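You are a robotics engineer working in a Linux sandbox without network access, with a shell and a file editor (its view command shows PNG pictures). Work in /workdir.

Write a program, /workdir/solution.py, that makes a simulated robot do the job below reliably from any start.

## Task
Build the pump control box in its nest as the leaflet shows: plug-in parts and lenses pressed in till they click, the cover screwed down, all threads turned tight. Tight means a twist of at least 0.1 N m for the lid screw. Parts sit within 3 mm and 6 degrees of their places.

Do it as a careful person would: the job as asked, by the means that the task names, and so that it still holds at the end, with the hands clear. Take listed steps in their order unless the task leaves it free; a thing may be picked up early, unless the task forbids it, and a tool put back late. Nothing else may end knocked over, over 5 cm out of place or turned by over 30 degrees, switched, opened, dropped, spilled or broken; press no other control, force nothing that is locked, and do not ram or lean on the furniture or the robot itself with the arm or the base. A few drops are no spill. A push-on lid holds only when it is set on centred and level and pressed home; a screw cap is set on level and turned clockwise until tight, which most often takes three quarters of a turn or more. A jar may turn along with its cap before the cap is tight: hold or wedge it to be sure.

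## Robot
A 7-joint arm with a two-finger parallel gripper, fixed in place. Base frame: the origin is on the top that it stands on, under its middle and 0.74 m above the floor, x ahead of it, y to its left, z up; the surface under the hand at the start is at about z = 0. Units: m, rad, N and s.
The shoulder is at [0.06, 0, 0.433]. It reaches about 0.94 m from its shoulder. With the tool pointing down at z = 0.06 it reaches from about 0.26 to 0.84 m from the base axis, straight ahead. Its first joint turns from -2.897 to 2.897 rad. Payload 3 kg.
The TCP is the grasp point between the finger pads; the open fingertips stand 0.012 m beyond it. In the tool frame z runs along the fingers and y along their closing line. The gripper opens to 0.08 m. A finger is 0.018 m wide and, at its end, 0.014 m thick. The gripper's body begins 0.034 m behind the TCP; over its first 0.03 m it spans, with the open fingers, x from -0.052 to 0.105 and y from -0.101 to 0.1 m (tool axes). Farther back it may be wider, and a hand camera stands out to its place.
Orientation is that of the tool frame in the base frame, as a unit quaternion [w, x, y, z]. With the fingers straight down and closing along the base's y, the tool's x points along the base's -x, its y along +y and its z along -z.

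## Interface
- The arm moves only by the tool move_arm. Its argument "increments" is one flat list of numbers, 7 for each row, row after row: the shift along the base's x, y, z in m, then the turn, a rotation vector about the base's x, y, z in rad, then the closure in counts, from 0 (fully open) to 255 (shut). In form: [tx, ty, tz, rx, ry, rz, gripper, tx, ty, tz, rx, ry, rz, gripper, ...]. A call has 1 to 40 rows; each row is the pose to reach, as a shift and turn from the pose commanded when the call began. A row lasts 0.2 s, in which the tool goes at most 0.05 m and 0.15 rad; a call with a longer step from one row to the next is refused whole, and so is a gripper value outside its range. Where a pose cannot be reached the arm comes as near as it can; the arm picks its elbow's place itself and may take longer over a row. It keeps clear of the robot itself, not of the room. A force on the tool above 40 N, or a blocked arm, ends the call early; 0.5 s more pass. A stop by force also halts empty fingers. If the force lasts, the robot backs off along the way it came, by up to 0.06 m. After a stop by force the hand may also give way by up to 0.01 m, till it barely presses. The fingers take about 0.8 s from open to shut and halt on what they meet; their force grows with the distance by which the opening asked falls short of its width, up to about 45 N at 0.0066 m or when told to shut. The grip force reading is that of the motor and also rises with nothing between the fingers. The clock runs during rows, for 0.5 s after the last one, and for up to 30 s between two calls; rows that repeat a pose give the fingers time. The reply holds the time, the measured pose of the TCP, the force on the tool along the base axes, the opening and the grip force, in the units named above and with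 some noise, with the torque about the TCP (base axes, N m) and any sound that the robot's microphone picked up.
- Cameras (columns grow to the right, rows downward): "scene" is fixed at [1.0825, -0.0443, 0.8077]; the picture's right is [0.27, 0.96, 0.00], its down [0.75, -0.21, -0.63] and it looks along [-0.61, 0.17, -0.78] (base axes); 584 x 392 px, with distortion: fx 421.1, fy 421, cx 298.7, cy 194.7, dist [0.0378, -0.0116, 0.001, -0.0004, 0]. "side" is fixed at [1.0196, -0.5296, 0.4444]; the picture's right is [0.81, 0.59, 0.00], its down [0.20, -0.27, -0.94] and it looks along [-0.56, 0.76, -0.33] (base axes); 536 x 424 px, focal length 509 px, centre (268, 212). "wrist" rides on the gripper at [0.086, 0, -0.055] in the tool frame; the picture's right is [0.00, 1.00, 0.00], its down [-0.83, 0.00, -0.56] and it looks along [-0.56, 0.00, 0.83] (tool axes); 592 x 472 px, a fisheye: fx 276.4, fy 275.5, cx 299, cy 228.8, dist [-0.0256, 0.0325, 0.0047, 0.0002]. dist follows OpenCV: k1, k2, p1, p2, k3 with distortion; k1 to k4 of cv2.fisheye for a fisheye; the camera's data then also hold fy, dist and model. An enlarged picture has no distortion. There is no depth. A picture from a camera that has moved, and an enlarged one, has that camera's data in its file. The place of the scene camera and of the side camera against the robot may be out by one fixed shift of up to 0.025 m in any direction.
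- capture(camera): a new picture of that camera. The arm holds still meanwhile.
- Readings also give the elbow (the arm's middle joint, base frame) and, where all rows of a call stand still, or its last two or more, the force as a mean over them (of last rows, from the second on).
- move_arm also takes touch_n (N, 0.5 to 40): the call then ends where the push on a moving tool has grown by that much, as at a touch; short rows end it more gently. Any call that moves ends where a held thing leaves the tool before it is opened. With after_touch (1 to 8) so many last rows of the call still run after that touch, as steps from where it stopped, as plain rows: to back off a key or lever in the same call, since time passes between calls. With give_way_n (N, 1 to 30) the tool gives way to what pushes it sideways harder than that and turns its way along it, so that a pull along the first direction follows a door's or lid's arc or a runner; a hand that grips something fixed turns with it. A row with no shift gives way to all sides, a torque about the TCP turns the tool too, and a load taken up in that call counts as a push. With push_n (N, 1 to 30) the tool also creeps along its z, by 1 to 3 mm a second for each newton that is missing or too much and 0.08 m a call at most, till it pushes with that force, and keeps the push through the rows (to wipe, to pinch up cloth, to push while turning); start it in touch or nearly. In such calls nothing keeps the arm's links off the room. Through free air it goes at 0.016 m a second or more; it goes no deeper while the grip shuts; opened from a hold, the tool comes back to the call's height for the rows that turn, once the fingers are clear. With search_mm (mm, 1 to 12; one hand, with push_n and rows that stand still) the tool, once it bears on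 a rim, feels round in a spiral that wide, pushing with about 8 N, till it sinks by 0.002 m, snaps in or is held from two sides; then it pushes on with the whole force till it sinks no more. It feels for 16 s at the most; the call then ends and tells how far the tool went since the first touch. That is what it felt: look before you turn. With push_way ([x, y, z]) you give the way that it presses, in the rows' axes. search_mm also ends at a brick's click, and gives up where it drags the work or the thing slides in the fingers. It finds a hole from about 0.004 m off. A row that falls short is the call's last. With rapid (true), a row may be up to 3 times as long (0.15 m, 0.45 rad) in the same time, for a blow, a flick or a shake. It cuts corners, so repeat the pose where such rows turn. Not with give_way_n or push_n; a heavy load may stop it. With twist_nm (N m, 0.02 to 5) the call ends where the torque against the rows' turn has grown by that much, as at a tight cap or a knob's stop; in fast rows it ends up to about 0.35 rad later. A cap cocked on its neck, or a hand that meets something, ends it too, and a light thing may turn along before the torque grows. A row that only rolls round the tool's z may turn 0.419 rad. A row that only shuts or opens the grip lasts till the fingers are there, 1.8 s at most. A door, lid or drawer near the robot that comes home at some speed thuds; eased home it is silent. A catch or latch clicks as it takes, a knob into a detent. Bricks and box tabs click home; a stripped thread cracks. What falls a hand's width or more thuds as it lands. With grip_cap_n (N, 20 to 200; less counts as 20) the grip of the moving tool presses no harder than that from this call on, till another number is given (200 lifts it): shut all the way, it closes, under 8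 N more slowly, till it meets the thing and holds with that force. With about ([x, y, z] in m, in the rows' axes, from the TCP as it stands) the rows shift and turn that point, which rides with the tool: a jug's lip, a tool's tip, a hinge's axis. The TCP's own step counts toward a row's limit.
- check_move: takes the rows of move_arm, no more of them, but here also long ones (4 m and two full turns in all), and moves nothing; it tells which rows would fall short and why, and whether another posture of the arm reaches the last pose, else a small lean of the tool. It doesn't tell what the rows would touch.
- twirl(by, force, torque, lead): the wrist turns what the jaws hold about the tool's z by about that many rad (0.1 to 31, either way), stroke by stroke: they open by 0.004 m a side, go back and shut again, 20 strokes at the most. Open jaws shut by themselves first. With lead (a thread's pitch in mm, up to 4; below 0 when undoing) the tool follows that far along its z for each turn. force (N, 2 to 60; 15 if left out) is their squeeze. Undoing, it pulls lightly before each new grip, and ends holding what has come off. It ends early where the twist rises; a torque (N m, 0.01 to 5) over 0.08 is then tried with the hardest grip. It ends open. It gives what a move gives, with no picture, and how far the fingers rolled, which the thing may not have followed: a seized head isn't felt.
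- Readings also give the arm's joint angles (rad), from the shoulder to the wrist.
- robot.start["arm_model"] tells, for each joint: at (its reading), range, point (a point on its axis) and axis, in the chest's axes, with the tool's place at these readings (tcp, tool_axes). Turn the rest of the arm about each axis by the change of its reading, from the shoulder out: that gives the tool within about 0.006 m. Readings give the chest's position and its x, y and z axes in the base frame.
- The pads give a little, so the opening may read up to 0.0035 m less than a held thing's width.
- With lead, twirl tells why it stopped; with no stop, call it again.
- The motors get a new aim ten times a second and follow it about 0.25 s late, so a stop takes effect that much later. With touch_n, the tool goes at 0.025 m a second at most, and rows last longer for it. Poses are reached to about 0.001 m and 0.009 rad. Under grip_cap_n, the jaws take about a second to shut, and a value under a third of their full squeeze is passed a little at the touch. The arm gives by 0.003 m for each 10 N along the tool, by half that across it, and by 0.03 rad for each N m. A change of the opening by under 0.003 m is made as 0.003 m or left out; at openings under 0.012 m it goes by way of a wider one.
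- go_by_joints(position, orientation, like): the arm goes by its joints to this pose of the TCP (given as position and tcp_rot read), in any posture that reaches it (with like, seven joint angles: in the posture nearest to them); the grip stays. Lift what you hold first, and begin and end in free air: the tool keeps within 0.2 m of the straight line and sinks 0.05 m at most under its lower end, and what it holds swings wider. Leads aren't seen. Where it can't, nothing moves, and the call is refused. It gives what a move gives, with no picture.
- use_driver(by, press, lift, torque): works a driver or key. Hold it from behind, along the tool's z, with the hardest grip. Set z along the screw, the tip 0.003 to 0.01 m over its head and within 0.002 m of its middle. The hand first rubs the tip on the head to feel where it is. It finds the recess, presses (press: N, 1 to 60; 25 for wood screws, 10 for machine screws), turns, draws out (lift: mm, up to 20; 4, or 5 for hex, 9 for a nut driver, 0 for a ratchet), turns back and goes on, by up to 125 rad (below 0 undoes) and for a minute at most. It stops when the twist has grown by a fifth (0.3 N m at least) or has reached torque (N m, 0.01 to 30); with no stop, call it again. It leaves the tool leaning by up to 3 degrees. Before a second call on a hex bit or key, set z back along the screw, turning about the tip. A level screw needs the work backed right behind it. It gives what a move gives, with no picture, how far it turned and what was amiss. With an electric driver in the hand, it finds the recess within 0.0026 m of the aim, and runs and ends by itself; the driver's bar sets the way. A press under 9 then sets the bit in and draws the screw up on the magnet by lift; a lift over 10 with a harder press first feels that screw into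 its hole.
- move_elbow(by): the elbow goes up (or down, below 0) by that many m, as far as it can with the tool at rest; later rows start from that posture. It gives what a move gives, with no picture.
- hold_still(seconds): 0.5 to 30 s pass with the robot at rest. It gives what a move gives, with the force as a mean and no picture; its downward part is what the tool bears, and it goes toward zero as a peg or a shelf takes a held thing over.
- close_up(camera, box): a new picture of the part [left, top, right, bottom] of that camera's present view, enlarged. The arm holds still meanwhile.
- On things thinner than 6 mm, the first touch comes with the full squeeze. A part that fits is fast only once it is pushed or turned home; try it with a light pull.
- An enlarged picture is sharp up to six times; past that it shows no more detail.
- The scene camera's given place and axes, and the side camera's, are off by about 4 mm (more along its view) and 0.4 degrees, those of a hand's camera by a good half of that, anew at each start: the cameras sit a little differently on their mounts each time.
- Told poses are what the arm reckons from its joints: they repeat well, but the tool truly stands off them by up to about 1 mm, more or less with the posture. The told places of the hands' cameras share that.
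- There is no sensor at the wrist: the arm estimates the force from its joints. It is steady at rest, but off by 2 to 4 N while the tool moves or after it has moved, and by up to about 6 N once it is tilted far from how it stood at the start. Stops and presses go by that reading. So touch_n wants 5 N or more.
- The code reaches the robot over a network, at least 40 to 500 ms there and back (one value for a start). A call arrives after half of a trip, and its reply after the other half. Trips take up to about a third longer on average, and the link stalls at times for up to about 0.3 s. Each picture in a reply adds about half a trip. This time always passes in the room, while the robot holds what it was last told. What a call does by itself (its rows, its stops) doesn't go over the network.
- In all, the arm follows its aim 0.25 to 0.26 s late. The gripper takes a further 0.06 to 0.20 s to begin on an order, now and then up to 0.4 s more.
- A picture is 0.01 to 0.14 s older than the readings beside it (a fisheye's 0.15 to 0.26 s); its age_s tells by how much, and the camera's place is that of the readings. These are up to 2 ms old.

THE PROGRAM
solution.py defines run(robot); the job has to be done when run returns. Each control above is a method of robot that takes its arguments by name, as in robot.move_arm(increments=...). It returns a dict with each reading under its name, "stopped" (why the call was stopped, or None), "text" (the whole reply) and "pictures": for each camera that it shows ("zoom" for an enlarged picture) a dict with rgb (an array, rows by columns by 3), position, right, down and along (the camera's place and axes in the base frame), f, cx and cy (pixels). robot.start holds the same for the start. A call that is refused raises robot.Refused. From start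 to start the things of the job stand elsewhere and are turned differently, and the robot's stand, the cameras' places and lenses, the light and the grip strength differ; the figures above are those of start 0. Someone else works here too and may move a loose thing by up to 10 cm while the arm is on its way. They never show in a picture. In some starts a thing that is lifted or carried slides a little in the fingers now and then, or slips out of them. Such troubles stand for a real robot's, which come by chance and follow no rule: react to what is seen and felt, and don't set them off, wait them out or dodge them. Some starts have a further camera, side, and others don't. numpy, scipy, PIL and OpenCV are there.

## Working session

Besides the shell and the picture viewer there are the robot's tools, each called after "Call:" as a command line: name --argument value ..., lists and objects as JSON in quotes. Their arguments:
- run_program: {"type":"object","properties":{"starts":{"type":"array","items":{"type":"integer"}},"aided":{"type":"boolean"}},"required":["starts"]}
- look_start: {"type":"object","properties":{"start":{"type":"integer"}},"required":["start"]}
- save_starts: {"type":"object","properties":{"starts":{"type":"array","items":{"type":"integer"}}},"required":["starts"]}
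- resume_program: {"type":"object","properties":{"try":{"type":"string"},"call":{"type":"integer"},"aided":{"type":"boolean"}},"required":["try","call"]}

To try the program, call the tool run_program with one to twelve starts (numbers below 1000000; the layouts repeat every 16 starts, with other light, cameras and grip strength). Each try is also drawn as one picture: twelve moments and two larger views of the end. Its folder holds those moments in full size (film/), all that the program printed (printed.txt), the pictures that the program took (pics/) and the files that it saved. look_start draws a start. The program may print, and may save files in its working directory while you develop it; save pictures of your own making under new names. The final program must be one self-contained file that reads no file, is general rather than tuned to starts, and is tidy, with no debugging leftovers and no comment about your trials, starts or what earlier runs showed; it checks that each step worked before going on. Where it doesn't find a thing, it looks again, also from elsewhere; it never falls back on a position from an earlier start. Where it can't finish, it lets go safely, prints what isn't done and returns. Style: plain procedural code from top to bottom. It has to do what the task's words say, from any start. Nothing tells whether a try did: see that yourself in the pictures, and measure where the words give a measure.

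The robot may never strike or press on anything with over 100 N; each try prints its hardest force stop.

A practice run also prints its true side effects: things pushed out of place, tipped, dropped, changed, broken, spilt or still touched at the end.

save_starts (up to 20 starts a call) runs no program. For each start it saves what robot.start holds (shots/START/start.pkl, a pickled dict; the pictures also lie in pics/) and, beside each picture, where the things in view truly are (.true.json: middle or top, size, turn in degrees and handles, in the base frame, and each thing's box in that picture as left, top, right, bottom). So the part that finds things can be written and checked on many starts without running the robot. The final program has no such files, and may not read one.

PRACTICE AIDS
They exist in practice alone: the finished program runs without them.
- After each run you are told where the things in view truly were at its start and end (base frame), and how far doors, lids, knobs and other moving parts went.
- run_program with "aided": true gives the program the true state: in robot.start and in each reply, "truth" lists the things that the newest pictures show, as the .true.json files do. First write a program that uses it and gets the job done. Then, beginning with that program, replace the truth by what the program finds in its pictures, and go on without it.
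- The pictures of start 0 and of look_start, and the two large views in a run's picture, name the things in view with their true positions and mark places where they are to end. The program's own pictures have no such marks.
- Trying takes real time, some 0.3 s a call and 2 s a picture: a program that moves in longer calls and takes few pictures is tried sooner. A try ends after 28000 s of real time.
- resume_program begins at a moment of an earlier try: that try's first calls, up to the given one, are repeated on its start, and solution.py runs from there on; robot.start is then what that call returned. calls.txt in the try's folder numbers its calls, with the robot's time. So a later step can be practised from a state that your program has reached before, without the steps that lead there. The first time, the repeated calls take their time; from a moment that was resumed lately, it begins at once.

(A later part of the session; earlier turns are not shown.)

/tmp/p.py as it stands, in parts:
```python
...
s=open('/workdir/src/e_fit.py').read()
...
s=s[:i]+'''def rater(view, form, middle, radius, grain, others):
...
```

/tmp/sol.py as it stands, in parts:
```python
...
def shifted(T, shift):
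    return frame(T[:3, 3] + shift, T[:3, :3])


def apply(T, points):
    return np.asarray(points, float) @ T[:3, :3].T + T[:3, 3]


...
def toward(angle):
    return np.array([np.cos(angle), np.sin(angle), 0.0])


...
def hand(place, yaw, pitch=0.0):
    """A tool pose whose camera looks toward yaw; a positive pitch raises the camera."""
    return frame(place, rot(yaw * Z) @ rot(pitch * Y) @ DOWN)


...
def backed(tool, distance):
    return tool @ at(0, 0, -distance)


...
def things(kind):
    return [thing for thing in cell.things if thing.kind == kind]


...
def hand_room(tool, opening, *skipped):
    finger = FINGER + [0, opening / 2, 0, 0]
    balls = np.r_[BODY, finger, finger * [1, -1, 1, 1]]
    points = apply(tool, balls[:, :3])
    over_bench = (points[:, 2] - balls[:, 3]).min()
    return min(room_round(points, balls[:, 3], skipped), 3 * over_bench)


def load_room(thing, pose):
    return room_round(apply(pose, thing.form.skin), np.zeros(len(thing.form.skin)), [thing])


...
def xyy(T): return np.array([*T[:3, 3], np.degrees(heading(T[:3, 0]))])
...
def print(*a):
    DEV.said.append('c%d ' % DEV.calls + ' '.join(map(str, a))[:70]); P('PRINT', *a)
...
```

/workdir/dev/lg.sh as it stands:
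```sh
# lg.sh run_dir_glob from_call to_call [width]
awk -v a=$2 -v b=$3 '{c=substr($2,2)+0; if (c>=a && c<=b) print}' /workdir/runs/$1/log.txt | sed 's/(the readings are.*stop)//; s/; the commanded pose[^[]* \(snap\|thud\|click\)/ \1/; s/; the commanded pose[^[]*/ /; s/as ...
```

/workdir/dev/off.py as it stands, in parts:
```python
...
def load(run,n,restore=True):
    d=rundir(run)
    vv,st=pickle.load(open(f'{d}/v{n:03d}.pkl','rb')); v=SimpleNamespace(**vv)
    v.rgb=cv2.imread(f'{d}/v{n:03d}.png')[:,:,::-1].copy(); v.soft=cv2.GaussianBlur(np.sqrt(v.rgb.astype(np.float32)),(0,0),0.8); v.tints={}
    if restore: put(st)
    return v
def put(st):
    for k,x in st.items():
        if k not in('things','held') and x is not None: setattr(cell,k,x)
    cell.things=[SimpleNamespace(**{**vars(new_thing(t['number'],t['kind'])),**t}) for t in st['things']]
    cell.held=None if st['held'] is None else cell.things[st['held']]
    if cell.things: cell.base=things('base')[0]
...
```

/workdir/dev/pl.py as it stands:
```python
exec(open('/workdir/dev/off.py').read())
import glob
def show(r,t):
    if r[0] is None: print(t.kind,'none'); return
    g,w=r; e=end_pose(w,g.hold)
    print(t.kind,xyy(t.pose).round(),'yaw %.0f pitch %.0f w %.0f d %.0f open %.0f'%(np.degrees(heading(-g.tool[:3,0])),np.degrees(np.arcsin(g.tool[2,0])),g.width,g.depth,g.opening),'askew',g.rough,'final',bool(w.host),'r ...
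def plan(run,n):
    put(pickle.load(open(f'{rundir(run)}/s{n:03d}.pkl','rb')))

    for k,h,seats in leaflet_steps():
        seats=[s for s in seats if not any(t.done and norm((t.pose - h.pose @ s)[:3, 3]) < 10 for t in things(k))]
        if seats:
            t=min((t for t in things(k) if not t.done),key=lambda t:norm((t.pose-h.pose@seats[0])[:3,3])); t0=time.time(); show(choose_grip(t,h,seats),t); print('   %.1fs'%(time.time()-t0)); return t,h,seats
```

```bash
cd /workdir; cp -r src /tmp/src_042; sh dev/lg.sh 042_start89 375 470 220; grep -E "^c(38[5-9]|39[0-6]) " runs/042_start89/trace.txt | cut -c1-190; echo; sh dev/lg.sh 042_start88 372 420 200;  grep -E "^c(38[0-8]) " runs/042_start88/trace.txt | cut -c1-190
```

```text
c377 check_grip v376 kept 0.85 slid 0.86 [-0.2 -0.3 -0. ] [0. 0. 0.]
c377 fit line_up board v376 0.82/0.44 [ 0.7 -1.1 0. 0. 0. 0.1]
c380 press 6 [403.8 232.3 55.4] F [ 1.1 -0.8 5.4] 
c383 >> None snap [403.5 232.3 49. ] gap 11.3 [ 0.7 -0.5 19.7]
c384 bear 32 4 [403.5 232.4 49. ] F [-1.5 0.2 15.1]
c387 feel_in True proud 0.2 
c389 ==== cover real 977
c389 grip none 
c393 press 8 [-12.5 273.4 72.3] F [-2.1 -2.7 7.2] 
c394 >> row 2: LIMIT at 68 N [-12.4 273.3 72.5] gap 0.0 [-0.1 -2. -0.7]
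c394 PRINT cover: the hand has met something hard
c399 scan v398 cover[-11 269 0 7] (0.6s)
c408 make_out cover [398, 401, 404, 407] at [-12. 269. 0.] [-11.3 269.3 29. ] P0 tilt 0 0.63/0.88 true [] (7s)
c408 grip none 
c413 press 8 [-11.4 272.9 72.3] F [ 0.2 -3.3 8.8] 
c414 >> row 2: LIMIT at 40 N [-11.5 273.1 72.4] gap 0.0 [-0.4 -3. 0.8]
c414 PRINT cover: the hand has met something hard
c419 scan v418 cover[-11 269 0 8] (0.6s)
c430 make_out cover [418, 422, 426, 429] at [-11. 269. 0.] [-11.2 269.1 29. ] P0 tilt 0 0.62/0.88 true [] (8s)
c430 grip none 
c435 press 8 [-11.6 272.8 72.4] F [-1.1 -3.9 5.5] 
c436 >> row 13: LIMIT at 48 N [-11.8 305.9 68.9] gap 0.2 [ 0.5 -3.3 0. ]
c436 PRINT cover: the hand has met something hard
c441 scan v440 cover[ -9 280 0 7] (0.7s)
c452 make_out cover [440, 444, 448, 451] at [-11. 269. 0.] [ -9.3 280.2 29. ] P0 tilt 0 0.66/0.94 true [] (7s)
c452 grip none 
c454 >> row 2: the arm was blocked (arm near the robot's body) [-14.8 294.4 133.8] gap 0.0 [-0.6 -1.4 0.8]
c458 untangle [1.78, -0.05, 0.04, 2.38, 0.0, 0.81, -0.39] 
c462 press 8 [ -9.7 279.5 70.1] F [ 0. -3.1 10.5] 
c463 >> row 4: LIMIT at 51 N [ -9.6 287. 71.5] gap 0.0 [ 0.6 -3.2 1.4]
c463 PRINT cover: the hand has met something hard
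c463 PRINT Stopped: the cover cannot be built in. Not built in: cover, screw, screw, green lens, red lens.
c466 END real 1140
c385 869.5 bear/bear [403.5 232.2  49. ] roll -0.59 lean [ 0.1 -0.2] gap 11.3 F [1.6 1.4 4.1] q [0.63, 0.62, 0.01, 2.54, 0.2, -0.02, 0.44] 
c386 870.9 bear/bear [403.5 232.2  49. ] roll -0.59 lean [ 0.1 -0.2] gap 11.3 F [1.8 1.6 4.6] q [0.63, 0.62, 0.01, 2.54, 0.2, -0.02, 0.44] 
c387 872.3 bear/bear [403.5 232.   49. ] roll -0.59 lean [ 0.1 -0.2] gap 11.3 F [2.8 2.4 1.6] q [0.63, 0.62, 0.01, 2.54, 0.2, -0.02, 0.43] 
c388 873.8 let_go/set_fingers [403.  231.6  49.4] roll -0.59 lean [-0.2  0.1] gap 23.3 F [ 0.3 -1.2  0. ] q [0.64, 0.62, 0.0, 2.53, 0.2, -0.01, 0.44] 
c389 876.2 let_go/move [403.6 232.1 104.3] roll -0.59 lean [-0.2  0.1] gap 23.3 F [-0.7 -0.7 -2.3] q [0.69, 0.44, -0.05, 2.61, 0.19, 0.11, 0.45] 
c390 882.2 travel/move [-12.3 272.2 112.1] roll -0.27 lean [-17.2   0.2] gap 0.0 F [ 0.4 -2.6 -0.5] q [1.46, 0.28, 0.29, 2.84, -0.07, 0.33, 0.25] 
c391 885.8 drag_free/move [-12.3 273.3  78.5] roll -0.26 lean [-17.3   0.1] gap 0.0 F [-1.  -1.4  1.6] q [1.53, 0.42, 0.19, 2.8, -0.15, 0.23, 0.3] 
c392 888.7 drag_free/press [-12.5 273.4  72.3] roll -0.26 lean [-17.2  -0. ] gap 0.0 F [ 0.5 -3.4  7.2] q [1.55, 0.44, 0.18, 2.79, -0.16, 0.22, 0.3] 
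c393 891.5 drag_free/press [-12.5 273.4  72.3] roll -0.26 lean [-17.2   0.1] gap 0.0 F [-2.1 -2.7  7.2] q [1.55, 0.44, 0.18, 2.79, -0.16, 0.21, 0.3] 
c394 892.8 take/drag_free [-12.4 273.3  72.5] roll -0.26 lean [-17.2  -0. ] gap 0.0 F [-0.1 -2.  -0.7] q [1.54, 0.44, 0.18, 2.79, -0.16, 0.22, 0.3] 
c395 894.3 recover/set_fingers [-12.4 273.5  72.4] roll -0.26 lean [-17.2  -0. ] gap 4.1 F [-0.3 -0.5 -0.1] q [1.55, 0.44, 0.18, 2.79, -0.16, 0.22, 0.3] 
c396 896.1 build_in/recover [-12.8 285.3 110.7] roll -0.25 lean [-17.2  -0. ] gap 4.1 F [ 1.3 -1.5 -0.8] q [1.46, 0.3, 0.28, 2.81, -0.09, 0.35, 0.26] 

c372 press 6 [ 450.3 -119.4 55.9] F [-1.8 0.5 7.2] 
c375 >> None snap [ 450.3 -119.3 49.6] gap 11.3 [-3.7 1.4 20.2]
c377 bear 32 5 [ 450.3 -119.4 49.6] F [-2.3 0.8 14.6]
c378 feel_in True proud 0.1 
c380 ==== cover real 999
c380 grip cover at [260.8 266.5 0. -40.9] yaw -41 pitch 0 side 0 w 37 d 13 open 49 P0>0 
c383 grip cover at [260.3 265.9 0. -40.9] yaw -41 pitch 0 side 0 w 37 d 13 open 49 P0>0 
c386 >> row 1: LIMIT at 40 N [260.6 266.1 56.5] gap 36.7 [-0.3 2. 0. ]
c386 PRINT cover: the hand has met something hard
c391 scan v390 cover[261 266 0 -41] (0.6s)
c401 make_out cover [390, 393, 397, 400] at [260. 266. 0.] [260.9 265.7 29. ] P0 tilt 0 0.72/1.00 true [] (7s)
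c401 grip cover at [260.9 265.7 0. -40.8] yaw 139 pitch -0 side 0 w 37 d 13 open 49 P0>0 
c405 grip cover at [260.9 265.7 0. -40.8] yaw 139 pitch -0 side 0 w 37 d 13 open 49 P0>0 
c409 take gap 36.7 
c414 check_grip v413 kept 0.50 slid 0.83 [-0.4 0.1 -1.4] [-0. 0.4 0. ]
c414 fit line_up base v413 0.00/0.00 [-0. 0. 0. 0. 0. 0.]
c418 press 6 [ 505.9 -129.9 88.9] F [ 0.7 -0.3 4. ] 
c420 bear 14 2 [ 505.9 -129.9 88.9] F [-0.4 1.8 12.4]
c380 816.0 let_go/move [ 449.1 -118.3  103.7] roll -0.49 lean [-0.1 -0.3] gap 23.2 F [ 0.7  0.5 -0.2] q [-0.21, 0.43, -0.04, 2.63, 0.21, 0.08, 0.33] 
c381 819.6 travel/move [260.1 266.2 111.3] roll -1.64 lean [ 0.2 -0.2] gap 49.4 F [-0.2  0.8  0.9] q [1.05, 0.34, 0.04, 2.82, 0.7, -0.02, 1.11] 
c382 821.1 capture/steady [260.2 266.1 111.3] roll -1.64 lean [ 0.2 -0.2] gap 49.4 F [0.  0.9 1. ] q [1.05, 0.34, 0.04, 2.82, 0.7, -0.02, 1.11] 
c383 821.1 view_for/capture [260.2 266.1 111.3] roll -1.64 lean [ 0.2 -0.2] gap 49.4 F [0.  0.9 1. ] q [] 
c384 823.1 take/move [260.2 266.1 111.3] roll -1.64 lean [ 0.2 -0.2] gap 49.4 F [0.  0.8 1.1] q [1.05, 0.34, 0.04, 2.82, 0.7, -0.02, 1.11] 
c385 828.1 take/move [260.2 266.2  56.7] roll -1.64 lean [ 0.2 -0.2] gap 49.4 F [-0.2 -0.5  1.2] q [0.83, 0.58, 0.24, 2.73, 0.68, -0.21, 1.07] 
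c386 830.3 take/set_fingers [260.6 266.1  56.5] roll -1.64 lean [0.1 0.2] gap 36.7 F [-0.3  2.   0. ] q [0.83, 0.58, 0.23, 2.72, 0.68, -0.19, 1.07] 
c387 831.8 recover/set_fingers [260.5 266.   56.4] roll -1.64 lean [0.  0.4] gap 41.8 F [0.  1.4 0.1] q [0.83, 0.58, 0.23, 2.72, 0.68, -0.19, 1.07] 
c388 833.7 build_in/recover [259.9 265.7  96.8] roll -1.64 lean [0.  0.4] gap 41.8 F [ 0.7 -1.1  0.7] q [0.97, 0.4, 0.12, 2.79, 0.72, -0.06, 1.08] 
```

View /workdir/runs/042_start89/film.png

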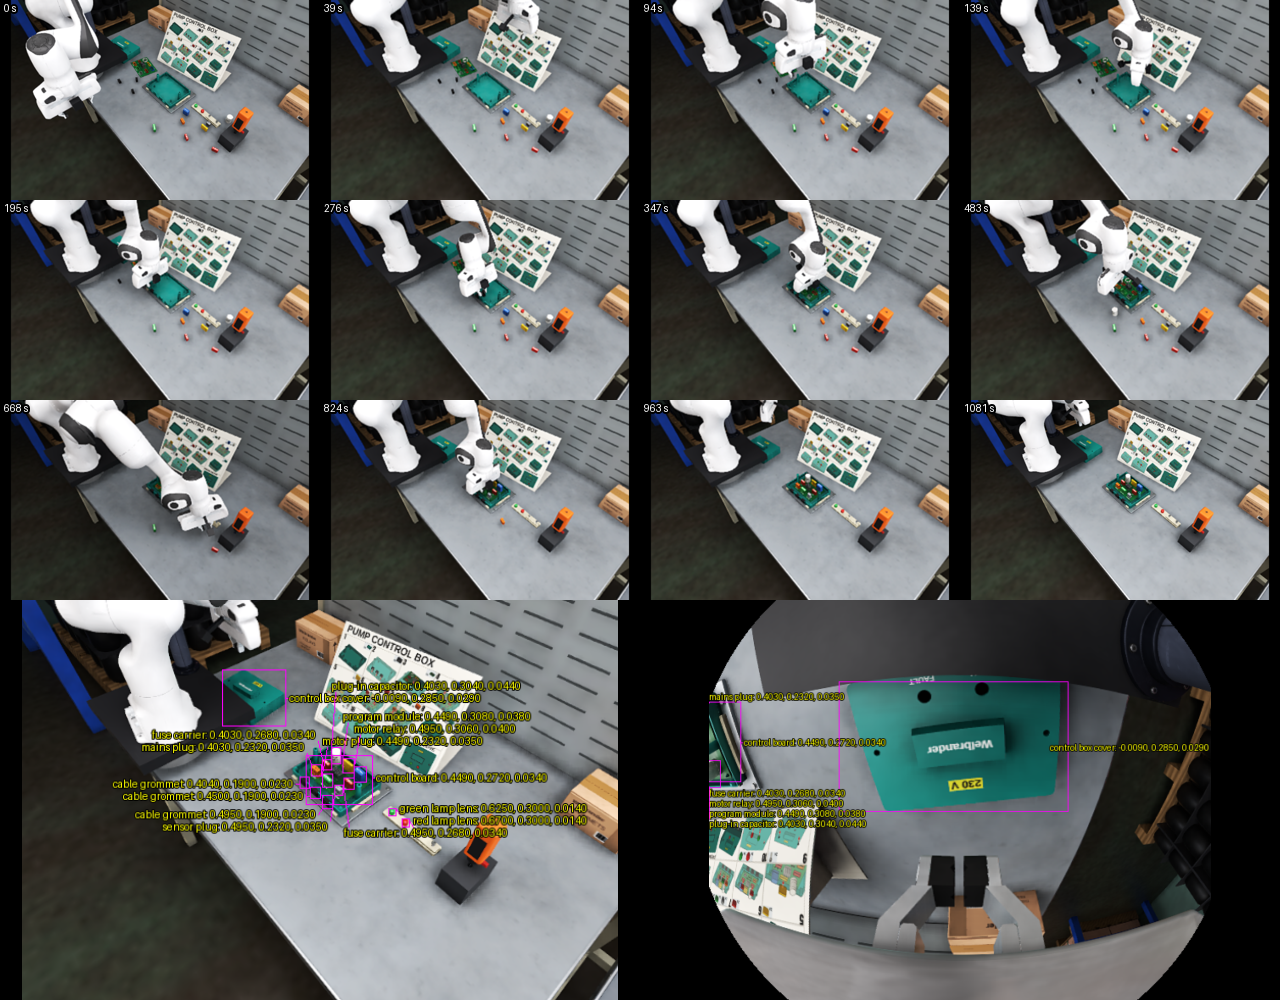

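```bash
cd /workdir; for d in runs/03[6-9]_* runs/04*; do if grep -q "drag_free" $d/trace.txt 2>/dev/null; then echo "== $d"; grep -B1 "take/drag_free" $d/trace.txt | cut -c1-120 | head -8; grep -c "LIMIT\|passed its limit" $d/log.txt; fi; done 2>/dev/null | head -90
```

```text
== runs/039_start52
c1710 5153.9 drag_free/press [590.8 250.9  26.6] roll 2.36 lean [ 5.6 16.2] gap 0.0 F [-1.2  0.   8.5] q [0.09, 0.98, 0.
c1711 5156.0 take/drag_free [601.  234.4  22.7] roll 2.39 lean [ 5.8 16.2] gap 0.0 F [-0.6  3.6  7.6] q [0.07, 0.99, 0.3
--
c1742 5323.0 drag_free/press [586.9 251.5  26.8] roll -0.00 lean [-7.4 15.4] gap 0.0 F [-1.8  1.9  1.3] q [0.48, 0.95, -
c1743 5325.1 take/drag_free [605.2 242.8  26.8] roll 0.03 lean [-7.3 15.2] gap 0.0 F [-3.4  4.1  6.5] q [0.45, 0.98, -0.
10
== runs/039_start57
c62 126.5 drag_free/press [-10.8 270.6  70.5] roll 0.00 lean [0.3 0. ] gap 0.0 F [ 0.5 -1.8 10.4] q [2.01, 0.53, -0.28, 
c63 130.1 take/drag_free [-11.  315.3  70.4] roll 0.03 lean [0.1 0.1] gap 0.0 F [-1.8 -2.6  7.9] q [1.87, 0.52, -0.19, 2
--
c81 175.9 drag_free/press [-13.4 308.9  70.4] roll 0.00 lean [ 0.1 -0.1] gap 0.0 F [ 1.5 -2.3 10. ] q [1.92, 0.52, -0.25
c82 179.5 take/drag_free [-13.4 354.1  70.5] roll 0.03 lean [ 0.1 -0.1] gap 0.0 F [-1.1 -3.1  9. ] q [1.73, 0.52, -0.1, 
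--
c131 296.4 drag_free/press [454.9 224.1  71.1] roll -0.00 lean [0.1 0.1] gap 0.0 F [-0.2 -0.5  8.1] q [0.53, 0.58, -0.01
c132 299.9 take/drag_free [477.1 262.3  70. ] roll -0.04 lean [0.1 0.3] gap 0.0 F [-2.5 -5.8  9.7] q [0.59, 0.63, -0.02,
0
== runs/040_start60
c372 697.8 drag_free/press [ -7.2 317.7  70.3] roll -0.74 lean [ 0.1 -0.1] gap 0.0 F [-0.3 -0.7  6.2] q [1.66, 0.56, 0.3
c373 701.4 take/drag_free [ 33.  340.   70.3] roll -0.61 lean [ 0. -0.] gap 0.0 F [-1.6 -0.5  7.5] q [1.71, 0.54, 0.16, 
0
== runs/040_start61
c564 1291.5 drag_free/press [-39.8 303.9  70.5] roll -0.84 lean [-0.   0.3] gap 0.0 F [-1.3 -1.   0.2] q [1.93, 0.56, 0.
c565 1293.5 take/drag_free [-38.7 318.5  70.6] roll -0.82 lean [-0.   0.3] gap 0.0 F [-3.4 -0.8  1.5] q [1.96, 0.55, 0.1
--
c591 1349.9 drag_free/press [-38.8 316.7  70.6] roll -0.82 lean [ 0.1 -0.1] gap 0.0 F [-1.8  0.   9.5] q [1.86, 0.55, 0.
c592 1353.5 take/drag_free [-16.2 355.   70.4] roll -0.73 lean [ 0. -0.] gap 0.0 F [-4.2 -4.1  9.1] q [2.0, 0.54, -0.0, 
0
== runs/041_start73
c61 131.8 drag_free/press [-10.2 273.2  56.6] roll -0.78 lean [-14.6   8.6] gap 0.0 F [-0.5  0.   7.5] q [1.39, 0.53, 0.
c62 134.6 take/drag_free [-10.4 299.7  56.7] roll -0.76 lean [-14.6   8.5] gap 0.0 F [-0.3  0.7  0.5] q [1.42, 0.53, 0.2
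1
== runs/041_start74
c125 267.8 drag_free/press [311.1 278.1  22.8] roll 2.30 lean [  0.1 -17.1] gap 0.0 F [-2.1 -0.1  8. ] q [1.5, 0.88, -0.
c126 269.8 take/drag_free [311.2 297.9  21.8] roll 2.27 lean [ -0.2 -17.1] gap 0.0 F [ 0.3 -0.7  7.8] q [1.51, 0.87, -0.
--
c285 864.8 drag_free/press [756.8 271.6  22.7] roll -0.37 lean [ 0.1 -0.2] gap 0.0 F [-2.3  0.7  7.2] q [0.49, 1.31, -0.
c286 866.8 take/drag_free [747.2 255.3  22.4] roll -0.35 lean [ 0.2 -0.3] gap 0.0 F [0.3 0.8 9.6] q [0.48, 1.25, -0.18, 
0
== runs/041_start76
c61 136.4 drag_free/press [ -7.2 318.3  70.4] roll -0.73 lean [-0.1  0.1] gap 0.0 F [-0.7 -1.6  7.3] q [1.72, 0.51, 0.13
c62 140.1 take/drag_free [ -7.5 363.3  70.4] roll -0.71 lean [ 0. -0.] gap 0.0 F [-1.2 -3.6  9.2] q [1.78, 0.52, 0.05, 2
0
== runs/041_start77
c69 163.8 drag_free/press [-38.6 303.2  70.5] roll -0.84 lean [ 0. -0.] gap 0.0 F [-0.8 -1.1  8.1] q [1.7, 0.57, 0.4, 2.
c70 166.9 take/drag_free [-38.  332.7  70.3] roll -0.81 lean [ 0. -0.] gap 0.0 F [ 0.6 -2.2  5. ] q [1.98, 0.54, 0.11, 2
0
== runs/041_start79
c196 480.7 drag_free/press [427.9 -18.2  22.6] roll 2.14 lean [-14.7  -8.5] gap 0.0 F [-1.3  0.5  6.1] q [0.67, 0.88, -0
c197 482.8 take/drag_free [428.7   0.7  20.5] roll 2.09 lean [-15.   -8.7] gap 0.0 F [ 2.8 -1.6  8.4] q [0.72, 0.88, -0.
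--
c229 618.2 drag_free/press [423.8  -8.3  22.6] roll 2.12 lean [-14.7  -8.8] gap 0.0 F [-1.2  0.7  7.4] q [-0.4, 0.7, 0.2
c230 620.3 take/drag_free [433.8   8.5  20.6] roll 2.07 lean [-14.8  -8.7] gap 0.0 F [ 1.1 -1.3  8.3] q [-0.36, 0.72, 0.
0
== runs/042_start86
c545 1367.8 drag_free/press [368.3 268.  110.2] roll -0.72 lean [0.  0.1] gap 0.0 F [ 0.4 -0.1  5.8] q [0.55, 0.41, 0.1,
c546 1370.1 take/drag_free [378.  284.7 104.9] roll -0.73 lean [-0.1  0.2] gap 0.0 F [-1.5 -0.7  0.5] q [0.56, 0.45, 0.1
--
c564 1442.0 drag_free/press [372.  275.2  96.8] roll -0.72 lean [ 0.  -0.1] gap 0.0 F [-1.3 -2.1  8. ] q [0.48, 0.47, 0.
c565 1444.2 take/drag_free [381.9 292.   97.1] roll -0.74 lean [-0.1 -0.1] gap 0.0 F [-2.7 -3.5  8.2] q [0.47, 0.49, 0.1
1
== runs/042_start89
c393 891.5 drag_free/press [-12.5 273.4  72.3] roll -0.26 lean [-17.2   0.1] gap 0.0 F [-2.1 -2.7  7.2] q [1.55, 0.44, 0
c394 892.8 take/drag_free [-12.4 273.3  72.5] roll -0.26 lean [-17.2  -0. ] gap 0.0 F [-0.1 -2.  -0.7] q [1.54, 0.44, 0.
--
c413 944.5 drag_free/press [-11.4 272.9  72.3] roll -0.26 lean [-17.4  -0.2] gap 0.0 F [ 0.2 -3.3  8.8] q [2.01, 0.44, -
c414 945.7 take/drag_free [-11.5 273.1  72.4] roll -0.26 lean [-17.4  -0. ] gap 0.0 F [-0.4 -3.   0.8] q [2.01, 0.44, -0
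--
c435 1002.8 drag_free/press [-11.6 272.8  72.4] roll -0.26 lean [-17.1  -0. ] gap 0.0 F [-1.1 -3.9  5.5] q [1.94, 0.44, 
c436 1006.4 take/drag_free [-11.8 305.9  68.9] roll -0.23 lean [-17.2  -0.1] gap 0.2 F [ 0.5 -3.3  0. ] q [1.96, 0.47, -
4
== runs/042_start92
c433 868.1 drag_free/press [ -8.1 317.7  70.2] roll -0.74 lean [0.1 0.2] gap 0.0 F [-2.5 -1.2  7.4] q [1.66, 0.55, 0.32,
c434 871.7 take/drag_free [ 30.6 339.7  70.1] roll -0.61 lean [0.  0.2] gap 0.0 F [-4.4 -4.2 12.2] q [1.66, 0.53, 0.2, 2
0
== runs/042_start93
c469 962.6 drag_free/press [-40.2 304.5  70.5] roll -0.84 lean [0.1 0.1] gap 0.0 F [-1.4 -1.2  7.8] q [1.66, 0.6, 0.45, 
c470 965.2 take/drag_free [-39.1 329.1  70.6] roll -0.82 lean [ 0. -0.] gap 0.0 F [ 1.  -2.9  0. ] q [1.98, 0.54, 0.11, 
0
```

```bash
cd /workdir; grep -h "passed its limit" runs/03[6-9]_*/log.txt runs/04*/log.txt | wc -l; for d in runs/03[6-9]_* runs/04*; do grep "passed its limit" $d/log.txt | while read l; do c=$(echo "$l" | awk '{print $2}'); echo "$(basename $d) $(echo "$l" | grep -o 'at [0-9]* N') $(grep "^$c " $d/trace.txt | cut -c1-70)"; done; done | awk '{print $1, $3, $7}' | sort -k3,3 -k2,2n | awk '{a[$3]=a[$3]" "$2"("substr($1,1,3)"/"substr($1,10)")"} END{for(k in a) print k, a[k]}' | cut -c1-600
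```

```text
92
take/move  40(039/52) 40(039/52)
take/drag_free  40(042/89) 41(041/73) 48(042/89) 51(042/89) 68(042/89)
feel_in/press  40(039/53) 40(041/78) 47(039/52)
let_go/set_fingers  40(038/40)
press_with_fingertips/press  40(039/52) 82(041/75) 96(039/52)
settle/move  40(039/50) 40(039/50) 40(039/50) 40(039/50) 45(039/51) 47(039/54) 49(039/50) 49(039/50) 50(039/51) 56(039/50) 56(039/50) 60(039/50) 60(039/50)
bear/bear  43(039/52) 47(039/52) 120(039/52) 206(039/52)
travel/move  47(038/38) 47(038/38) 47(040/67) 47(040/67) 48(040/67) 48(040/67) 48(040/67) 48(040/67) 48(040/67) 49(040/67) 49(040/67) 49(040/67) 49(040/67) 49(040/67) 50(040/67) 50(040/67) 50(040/67) 50(040/67) 75(040/67) 101(040/67)
drag_free/press  40(039/52)
shove_out/move  40(038/41) 40(038/41) 40(038/41) 40(038/41) 40(038/41) 40(038/41) 40(038/41) 40(038/41) 40(038/41) 40(038/41) 47(038/41) 47(038/41) 50(038/41) 50(038/41) 68(038/41) 68(038/41)
set_aside/move  40(041/78) 40(041/78) 40(041/78) 40(041/78) 42(041/78) 46(041/78) 48(041/78) 48(041/78) 51(041/78) 51(041/78) 52(041/78) 53(041/78) 56(041/78) 59(041/78) 61(041/78) 63(041/78) 63(041/78) 78(041/78) 82(041/78) 87(041/78)
take/set_fingers  40(039/51) 40(042/86) 40(042/88) 49(039/51)
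```

```bash
cd /workdir; grep -B3 -A1 "shove_out/move" runs/038_start41/trace.txt | cut -c1-175 | head -24; ls /tmp/src_*; grep -l "def shove_out" /tmp/src_*/*.py /tmp/*.py runs/038_start41/* 2>/dev/null | head
```

```text
c382 672.8 let_go/set_fingers [404.6 234.4  49. ] roll -0.58 lean [0.2 0. ] gap 23.2 F [ 0.1  1.6 -0.2] q [0.62, 0.62, 0.01, 2.53, 0.19, -0.02, 0.43] 
c383 675.0 let_go/move [404.1 234.4 103. ] roll -0.59 lean [ 0.2 -0.1] gap 23.2 F [ 0.   0.7 -1.8] q [0.67, 0.44, -0.04, 2.6, 0.18, 0.1, 0.44] 
c384 680.1 travel/move [-11.7 270.5 109.5] roll -0.12 lean [-28.5  -3.8] gap 40.3 F [-1.   2.1 -0.8] q [1.59, 0.33, 0.19, 2.71, -0.04, 0.61, 0.11] 
c385 682.7 shove_out/move [ -8.5 250.8  73.3] roll -0.13 lean [-28.5  -3.9] gap 40.3 F [-1.8  1.8  2. ] q [1.61, 0.45, 0.16, 2.73, -0.09, 0.47, 0.14] 
c386 684.0 build_in/recover [-11.1 269.9 108.3] roll -0.12 lean [-28.5  -3.8] gap 40.3 F [-1.3  1.7 -0.6] q [1.58, 0.34, 0.2, 2.71, -0.05, 0.6, 0.12] 
c387 686.4 travel/move [-11.4 269.9 110.1] roll -0.12 lean [-28.5  -3.9] gap 40.3 F [-1.   2.7 -1.6] q [1.57, 0.33, 0.2, 2.71, -0.05, 0.61, 0.12] 
c388 688.9 shove_out/move [ -8.8 251.1  73.5] roll -0.13 lean [-28.1  -4.1] gap 40.3 F [-1.5  1.7 -0.2] q [1.6, 0.45, 0.16, 2.73, -0.1, 0.47, 0.16] 
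c389 690.3 build_in/recover [-11.3 269.3 108.2] roll -0.12 lean [-28.1  -4.1] gap 40.3 F [-1.6  1.7  1.4] q [1.57, 0.33, 0.2, 2.72, -0.06, 0.6, 0.13] 
c390 692.7 travel/move [-10.6 270.1 109.8] roll -0.12 lean [-28.2  -4.2] gap 40.3 F [-1.   1.8 -0.2] q [1.57, 0.33, 0.21, 2.72, -0.06, 0.6, 0.13] 
c391 695.6 shove_out/move [ -7.6 244.3  62. ] roll -0.13 lean [-28.2  -4.2] gap 40.3 F [-1.3  2.1 -0.5] q [1.6, 0.49, 0.16, 2.73, -0.13, 0.43, 0.18] 
c392 697.4 shove_out/move [-11.1 268.6  63.2] roll -0.12 lean [-28.2  -4.2] gap 40.3 F [-0.6  2.4  0. ] q [1.59, 0.5, 0.16, 2.66, -0.13, 0.48, 0.17] 
c393 698.8 build_in/recover [-14.  287.   98.5] roll -0.12 lean [-28.2  -4.2] gap 40.3 F [-1.   1.7 -0.5] q [1.56, 0.39, 0.2, 2.65, -0.09, 0.6, 0.15] 
c394 701.3 travel/move [-14.2 295.1 114.3] roll -0.11 lean [-14.   -1.9] gap 40.3 F [-0.7  1.4 -1.7] q [1.57, 0.28, 0.19, 2.81, -0.13, 0.3, 0.18] 
c395 703.9 shove_out/move [-12.6 283.1  72.2] roll -0.11 lean [-14.   -1.9] gap 40.3 F [0.  3.3 0.5] q [1.65, 0.44, 0.1, 2.79, -0.21, 0.16, 0.24] 
c396 705.4 build_in/recover [-13.6 293.4 111.1] roll -0.11 lean [-14.   -1.9] gap 40.3 F [-0.6  2.3 -1.1] q [1.56, 0.29, 0.19, 2.81, -0.15, 0.29, 0.2] 
c397 707.6 travel/move [-14.4 295.3 114.5] roll -0.11 lean [-14.   -1.9] gap 40.3 F [ 0.4  1.1 -1.4] q [1.56, 0.28, 0.2, 2.81, -0.14, 0.31, 0.19] 
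c398 710.2 shove_out/move [-13.  284.3  72.2] roll -0.11 lean [-14.   -1.9] gap 40.3 F [ 0.1  1.4 -0.8] q [1.64, 0.44, 0.1, 2.78, -0.22, 0.17, 0.25] 
c399 711.8 build_in/recover [-13.8 293.9 111.2] roll -0.11 lean [-14.   -1.8] gap 40.3 F [ 1.2  2.  -0.3] q [1.55, 0.29, 0.2, 2.81, -0.16, 0.3, 0.2] 
c400 714.0 travel/move [-15.4 294.5 114.3] roll -0.11 lean [-14.   -1.9] gap 40.3 F [ 1.   2.3 -1.8] q [1.55, 0.28, 0.21, 2.81, -0.15, 0.3, 0.2] 
c401 716.6 shove_out/move [-12.7 283.5  72.2] roll -0.11 lean [-14.   -1.9] gap 40.3 F [-1.2  3.4 -0.4] q [1.63, 0.44, 0.1, 2.79, -0.24, 0.16, 0.26] 
c402 718.1 build_in/recover [-14.1 292.8 111.5] roll -0.11 lean [-14.   -1.9] gap 40.3 F [ 0.5  1.6 -0.9] q [1.54, 0.29, 0.21, 2.81, -0.17, 0.3, 0.21] 
c403 720.4 travel/move [-14.7 295.  114.1] roll -0.11 lean [-14.   -1.9] gap 40.3 F [ 0.9  2.  -0.1] q [1.54, 0.28, 0.22, 2.81, -0.16, 0.31, 0.21] 
c404 722.9 shove_out/move [-12.9 284.8  72.3] roll -0.11 lean [-14.   -1.9] gap 40.3 F [-0.5  0.7 -0.3] q [1.62, 0.44, 0.11, 2.78, -0.25, 0.17, 0.27] 
c405 724.5 build_in/recover [-13.9 293.8 111.3] roll -0.11 lean [-14.   -1.9] gap 40.3 F [ 0.9  2.1 -0.7] q [1.53, 0.3, 0.22, 2.81, -0.18, 0.3, 0.22] 
/tmp/src_028:
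a_core.py
b_shapes.py
c_arm.py
d_cam.py
e_fit.py
f_world.py
g_plan.py
h_job.py

/tmp/src_033:
a_core.py
b_shapes.py
c_arm.py
d_cam.py
e_fit.py
f_world.py
g_plan.py
h_job.py

/tmp/src_038:
a_core.py
b_shapes.py
c_arm.py
d_cam.py
e_fit.py
f_world.py
g_plan.py
h_job.py

/tmp/src_039:
a_core.py
b_shapes.py
c_arm.py
d_cam.py
e_fit.py
f_world.py
g_plan.py
h_job.py

/tmp/src_039pre:
a_core.py
b_shapes.py
c_arm.py
d_cam.py
e_fit.py
f_world.py
g_plan.py
h_job.py

/tmp/src_040:
a_core.py
b_shapes.py
c_arm.py
d_cam.py
e_fit.py
f_world.py
g_plan.py
h_job.py

/tmp/src_042:
a_core.py
b_shapes.py
c_arm.py
d_cam.py
e_fit.py
f_world.py
g_plan.py
h_job.py
/tmp/src_028/h_job.py
/tmp/src_033/h_job.py
/tmp/src_038/h_job.py
/tmp/src_039pre/h_job.py
runs/038_start41/solution.py
```

```bash
cd /workdir; sed -n '/^def shove_out/,/^def take/p' /tmp/src_038/h_job.py; sh dev/lg.sh 038_start41 383 400 200; grep -n "STAND =" -A2 /tmp/src_038/b_shapes.py; grep -E "^c(5[5-9]|6[0-9]) " runs/039_start57/trace.txt | cut -c1-170; sh dev/lg.sh 039_start57 50 100 200
```

```text
def shove_out(thing):
    """Pushes a thing out from under the robot's stand, with the fingertips behind its handle."""
    solid = thing.form.solids[thing.form.handle]
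    options = []
    for side, flip, pitch, skew in itertools.product((1, -1), (0, np.pi), (0, 0.25, 0.5), (0, 0.3, -0.3)):
        out = side * thing.pose[:3, 1]
        tips = apply(thing.pose, solid[:3]) - (solid[4] + 13) * out - 2 * Z
        tool = backed(hand(tips + 7 * np.sin(pitch) * Z, heading(out) + flip, pitch * np.cos(flip)), 12)
        shift = 45 * toward(heading(out) + skew)
        poses = [backed(tool, HOVER), backed(tool, 25), tool, shifted(tool, shift)]
        room = min(hand_room(T, 40, thing) for T in poses)
        if room > 3 and max(map(strain, poses)) < 0:
            gain = load_room(thing, shifted(thing.pose, shift + 40 * Z))
            options.append((-min(room, 10) - min(gain, 15) + 5 * pitch + 8 * abs(skew), len(options), poses))
    if not options:
        raise Setback("there is no room to take it")
    above, _, tool, end = min(options)[2]
    travel(above, 40)
    move(tool, step=5, touch_n=8)
    thing.pose = shifted(thing.pose, 0.9 * (end - tool)[:3, 3])
    move(end, step=5, touch_n=15)
    move(shifted(end, 0.1 * (tool - end)[:3, 3]), shifted(end, 0.1 * (tool - end)[:3, 3] + HOVER * Z), step=15)
    thing.sure = False
    find(thing)


def take(thing, host, seats):
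c383 ==== cover real 922
c383 grip none 
c385 >> row 10: TOUCH [ -8.5 250.8 73.3] gap 40.3 [-1.8 1.8 2. ]
c385 PRINT cover: row 10: TOUCH 
c386 grip none 
c388 >> row 10: LIMIT at 40 N [ -8.8 251.1 73.5] gap 40.3 [-1.5 1.7 -0.2]
c388 PRINT cover: row 10: LIMIT at 40 N 
c389 grip none 
c392 >> row 7: LIMIT at 40 N [-11.1 268.6 63.2] gap 40.3 [-0.6 2.4 0. ]
c392 PRINT cover: row 7: LIMIT at 40 N 
c393 grip none 
c395 >> row 11: LIMIT at 47 N [-12.6 283.1 72.2] gap 40.3 [0. 3.3 0.5]
c395 PRINT cover: row 11: LIMIT at 47 N 
c396 grip none 
c398 >> row 11: LIMIT at 68 N [-13. 284.3 72.2] gap 40.3 [ 0.1 1.4 -0.8]
c398 PRINT cover: row 11: LIMIT at 68 N 
c399 grip none 
153:STAND = np.array([block(-62, 40, 65, 100, 418, 350), block(20, 0, 100, 245, 230, 190, corner=90),
154-                  drum(60, 0, 100, 520, 120), drum(-200, 150, 0, 900, 120)])
155-
c55 109.0 travel/raise_elbow [485.7 221.4 129.7] roll -1.38 lean [-0.1  0. ] gap 80.1 F [ 0.  -1.  -0.8] q [0.59, 0.44, -0.09, 2.43, 0.14, 0.28, 1.28] out of reach, appro
c56 110.1 enlarge/steady [485.5 221.6 129.6] roll -1.38 lean [-0.1  0. ] gap 80.1 F [ 0.  -0.8 -0.9] q [0.59, 0.44, -0.09, 2.43, 0.14, 0.28, 1.28] 
c57 110.1 ring_of_views/enlarge [485.5 221.6 129.6] roll -1.38 lean [-0.1  0. ] gap 80.1 F [ 0.  -0.8 -0.9] q [] 
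c58 117.6 travel/move [-11.3 270.5 110.7] roll 0.00 lean [ 0.  -0.3] gap 0.0 F [ 0.1 -0.5 -1.9] q [1.98, 0.32, -0.28, 2.98, -0.52, -0.16, 0.4] 
c59 118.5 travel/move [-10.8 270.5 109.4] roll 0.00 lean [0.3 0.2] gap 0.0 F [ 0.2 -2.1 -0.3] q [1.97, 0.33, -0.28, 2.98, -0.52, -0.18, 0.4] 
c60 121.7 drag_free/move [-10.8 270.8  75.8] roll 0.00 lean [0.3 0.2] gap 0.0 F [-1.1  0.   0.1] q [2.01, 0.51, -0.28, 2.92, -0.47, -0.31, 0.39] 
c61 124.1 drag_free/press [-10.8 270.6  70.5] roll 0.00 lean [0.3 0. ] gap 0.0 F [ 0.8 -2.  10.7] q [2.01, 0.53, -0.28, 2.91, -0.47, -0.32, 0.39] 
c62 126.5 drag_free/press [-10.8 270.6  70.5] roll 0.00 lean [0.3 0. ] gap 0.0 F [ 0.5 -1.8 10.4] q [2.01, 0.53, -0.28, 2.91, -0.47, -0.32, 0.39] 
c63 130.1 take/drag_free [-11.  315.3  70.4] roll 0.03 lean [0.1 0.1] gap 0.0 F [-1.8 -2.6  7.9] q [1.87, 0.52, -0.19, 2.8, -0.52, -0.19, 0.39] 
c64 131.1 drag_free/rise_to [-10.7 315.5 107.1] roll 0.03 lean [0.2 0. ] gap 0.0 F [-0.1  0.5  1. ] q [1.77, 0.35, -0.11, 2.85, -0.55, -0.08, 0.38] 
c65 133.2 travel/move [ -7.3 295.3 239.5] roll -0.00 lean [ 0.  -0.2] gap 0.0 F [ 0.   0.5 -1.2] q [1.46, -0.35, 0.44, 3.02, 0.33, 0.46, -0.21] 
c66 134.2 enlarge/steady [ -7.3 295.3 239.6] roll -0.00 lean [ 0.  -0.2] gap 0.0 F [ 0.   0.5 -1.1] q [1.46, -0.35, 0.44, 3.02, 0.33, 0.46, -0.21] 
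c67 134.2 examine/enlarge [ -7.3 295.3 239.6] roll -0.00 lean [ 0.  -0.2] gap 0.0 F [ 0.   0.5 -1.1] q [] 
c68 139.0 travel/move [  8.  320.6 239.9] roll 1.66 lean [-0.1 -0.1] gap 0.0 F [-0.9 -1.2 -1.1] q [1.64, -0.26, 0.11, 2.96, 0.06, 0.44, -1.7] 
c69 140.1 enlarge/steady [  8.  320.6 239.9] roll 1.66 lean [-0.1 -0.1] gap 0.0 F [-0.9 -1.3 -1. ] q [1.64, -0.26, 0.11, 2.96, 0.06, 0.44, -1.7] 
c57 fit calibrate base v7 0.84/0.96 [0. 0.1 0. 0. 0. 0.1]
c57 fit calibrate base v7 0.62/0.96 [-0. -0.1 0. 0. 0. 0.1]
c57 calibrate 7 base [450.6 265.1 -0. -0. ] eye [-1.5 -1.7 -2.6] [0.03, 0.25, 0.03] mounts [ 85.3 -0.5 -54.8 85.8 0.6 -55.2 85.9 -0.5 -55. ] 
c57 JOB B
c57 ==== cover real 170
c57 grip none 
c62 press 8 [-10.8 270.6 70.5] F [ 0.5 -1.8 10.4] 
c64 drag_free [-11.2 315.6 0. 7.4] 
c67 scan v66 cover[-13 309 0 7] (0.8s)
c77 make_out cover [66, 69, 72, 76] at [-11. 316. 0.] [-13.1 308.6 30.8] P0 tilt 1 0.79/1.00 true [[-13.0, 308.0, 29.0]] (6s)
c77 grip none 
c81 press 8 [-13.4 308.9 70.4] F [ 1.5 -2.3 10. ] 
c83 drag_free [-13. 353.4 1.8 7.1] 
c86 scan v85 cover[-14 352 0 7] (0.8s)
c97 make_out cover [85, 88, 91, 96] at [-13. 354. 0.] [-13.9 351.9 30.5] P0 tilt 1 0.77/1.00 true [[-14.0, 351.0, 29.0]] (6s)
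c97 grip cover at [-13.8 351.6 1.5 7.1] yaw 7 pitch 0 side -1 w 37 d 13 open 49 P0>0 
c100 grip cover at [-13.8 351.6 1.5 7.1] yaw 7 pitch 0 side -1 w 37 d 13 open 49 P0>0 
```

```bash
cd /workdir; cat > /tmp/d.py <<'EOF'
exec(open('/workdir/dev/pl.py').read())
for run,n in (('042_start89',388),('042_start92',None),('042_start93',None)):
    ss=sorted(glob.glob(f'/workdir/runs/{run}/s[0-9]*.pkl'),key=lambda s:int(s.split('/s')[-1][:-4]))
    put(pickle.load(open(ss[0],'rb'))); thing=things('cover')[0]; print(run, xyy(thing.pose))
    points = apply(thing.pose, thing.form.skin)
    top, options = points[points[:, 2] > points[:, 2].max() - 1].mean(0), []
    for way in np.arange(12) * np.pi / 6:
        shift = 45 * toward(way)
        gain = sum(load_room(thing, shifted(thing.pose, shift + lift * Z)) for lift in (3, 12, 40))
        for yaw, (pitch, aside) in itertools.product(np.arange(12) * np.pi / 6, ((0, 0), (0, 7), (0, -7), (0.3, 0), (-0.3, 0), (0.7, 0))):
            tool = backed(hand(top + aside * toward(yaw) + 9 * abs(np.sin(pitch)) * Z, yaw, pitch), 12)
            poses = [shifted(tool, 40 * Z), tool, shifted(tool, shift)]
            st=max(map(strain, poses))
            room = min(hand_room(T, 0, thing) for T in poses) if st < 0 else 0
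            if room > 1.5: options.append((10 * abs(pitch) + abs(aside) - min(room, 8) - gain, np.degrees(way), np.degrees(yaw), pitch, aside, room, gain, st))
    for o in sorted(options)[:6]: print('  ', np.round(o,2).tolist())
    print('  upright'); 
    for o in sorted(o for o in options if o[3]==0)[:4]: print('  ', np.round(o,2).tolist())
EOF
python3 /tmp/d.py; grep -E "^c(46[5-9]|47[0-3]) " runs/042_start93/trace.txt | cut -c1-330
```

```text
042_start89 [-11.88 269.33   0.     7.22]
   [-57.64, 90.0, 90.0, 0.3, 0.0, 30.0, 52.64, -0.49]
   [-57.64, 90.0, 270.0, -0.3, 0.0, 30.0, 52.64, -0.48]
   [-57.61, 90.0, 120.0, 0.3, 0.0, 7.97, 52.64, -0.49]
   [-57.61, 90.0, 60.0, 0.3, 0.0, 7.97, 52.64, -0.25]
   [-57.61, 90.0, 240.0, -0.3, 0.0, 7.97, 52.64, -0.25]
   [-53.64, 90.0, 60.0, 0.7, 0.0, 19.96, 52.64, -0.69]
  upright
   [-53.64, 90.0, 90.0, 0.0, 7.0, 14.5, 52.64, -0.03]
   [-53.64, 90.0, 270.0, 0.0, -7.0, 13.79, 52.64, -0.03]
   [-48.14, 90.0, 60.0, 0.0, 7.0, 2.5, 52.64, -0.02]
   [-48.14, 90.0, 120.0, 0.0, 7.0, 2.5, 52.64, -0.03]
042_start92 [ -8.07 318.21   0.    11.97]
   [-98.0, 90.0, 60.0, 0.0, 0.0, 25.18, 90.0, -0.3]
   [-98.0, 90.0, 90.0, 0.0, 0.0, 24.11, 90.0, -0.3]
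   [-98.0, 90.0, 120.0, 0.0, 0.0, 25.18, 90.0, -0.3]
   [-98.0, 90.0, 240.0, 0.0, 0.0, 30.0, 90.0, -0.3]
   [-98.0, 90.0, 270.0, 0.0, 0.0, 30.0, 90.0, -0.3]
   [-98.0, 120.0, 60.0, 0.0, 0.0, 25.18, 90.0, -0.3]
  upright
   [-98.0, 90.0, 60.0, 0.0, 0.0, 25.18, 90.0, -0.3]
   [-98.0, 90.0, 90.0, 0.0, 0.0, 24.11, 90.0, -0.3]
   [-98.0, 90.0, 120.0, 0.0, 0.0, 25.18, 90.0, -0.3]
   [-98.0, 90.0, 240.0, 0.0, 0.0, 30.0, 90.0, -0.3]
042_start93 [-39.61 304.17   0.    25.77]
   [-92.5, 90.0, 60.0, 0.0, 0.0, 17.17, 84.5, -0.29]
   [-92.5, 90.0, 90.0, 0.0, 0.0, 16.82, 84.5, -0.29]
   [-92.5, 90.0, 120.0, 0.0, 0.0, 17.17, 84.5, -0.29]
   [-92.5, 90.0, 240.0, 0.0, 0.0, 21.9, 84.5, -0.29]
   [-92.5, 90.0, 270.0, 0.0, 0.0, 30.0, 84.5, -0.29]
   [-92.5, 90.0, 300.0, 0.0, 0.0, 21.9, 84.5, -0.01]
  upright
   [-92.5, 90.0, 60.0, 0.0, 0.0, 17.17, 84.5, -0.29]
   [-92.5, 90.0, 90.0, 0.0, 0.0, 16.82, 84.5, -0.29]
   [-92.5, 90.0, 120.0, 0.0, 0.0, 17.17, 84.5, -0.29]
   [-92.5, 90.0, 240.0, 0.0, 0.0, 21.9, 84.5, -0.29]
c465 947.0 let_go/move [403.1 233.8 102.7] roll -0.60 lean [ 0.1 -0.2] gap 23.2 F [ 0.2 -0.6 -2.5] q [0.64, 0.44, -0.02, 2.61, 0.1, 0.09, 0.52] 
c466 954.6 travel/move [-39.9 304.1 109.5] roll -0.84 lean [-0.1  0.1] gap 0.0 F [ 0.7 -1.2 -1.6] q [2.2, 0.36, -0.06, 2.77, 1.18, 0.02, -0.07] 
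c467 957.8 drag_free/move [-40.2 304.6  76.3] roll -0.84 lean [-0.1  0.1] gap 0.0 F [-0.1 -2.6 -0.5] q [1.83, 0.54, 0.3, 2.65, 1.43, -0.15, -0.38] 
c468 960.2 drag_free/press [-40.2 304.5  70.5] roll -0.84 lean [0.1 0.1] gap 0.0 F [-1.4 -1.3  7.8] q [1.66, 0.6, 0.45, 2.64, 1.38, -0.25, -0.38] 
c469 962.6 drag_free/press [-40.2 304.5  70.5] roll -0.84 lean [0.1 0.1] gap 0.0 F [-1.4 -1.2  7.8] q [1.66, 0.6, 0.45, 2.64, 1.38, -0.25, -0.38] 
c470 965.2 take/drag_free [-39.1 329.1  70.6] roll -0.82 lean [ 0. -0.] gap 0.0 F [ 1.  -2.9  0. ] q [1.98, 0.54, 0.11, 2.63, 1.22, -0.06, -0.19] 
c471 966.6 drag_free/rise_to [-39.5 329.4 109.8] roll -0.82 lean [-0.1  0.1] gap 0.0 F [ 1.4 -1.4 -1.6] q [2.22, 0.37, -0.13, 2.74, 0.98, 0.06, 0.08] 
c472 969.5 travel/move [-49.1 332.  240.3] roll -0.85 lean [-0.1  0.1] gap 0.0 F [ 0.7 -0.8 -1.4] q [2.04, -0.19, -0.17, 2.88, -0.07, 0.44, 0.89] 
c473 970.6 enlarge/steady [-49.1 332.1 240.3] roll -0.85 lean [-0.1  0.1] gap 0.0 F [ 0.6 -0.8 -1.4] q [2.04, -0.19, -0.17, 2.88, -0.07, 0.44, 0.89] 
```

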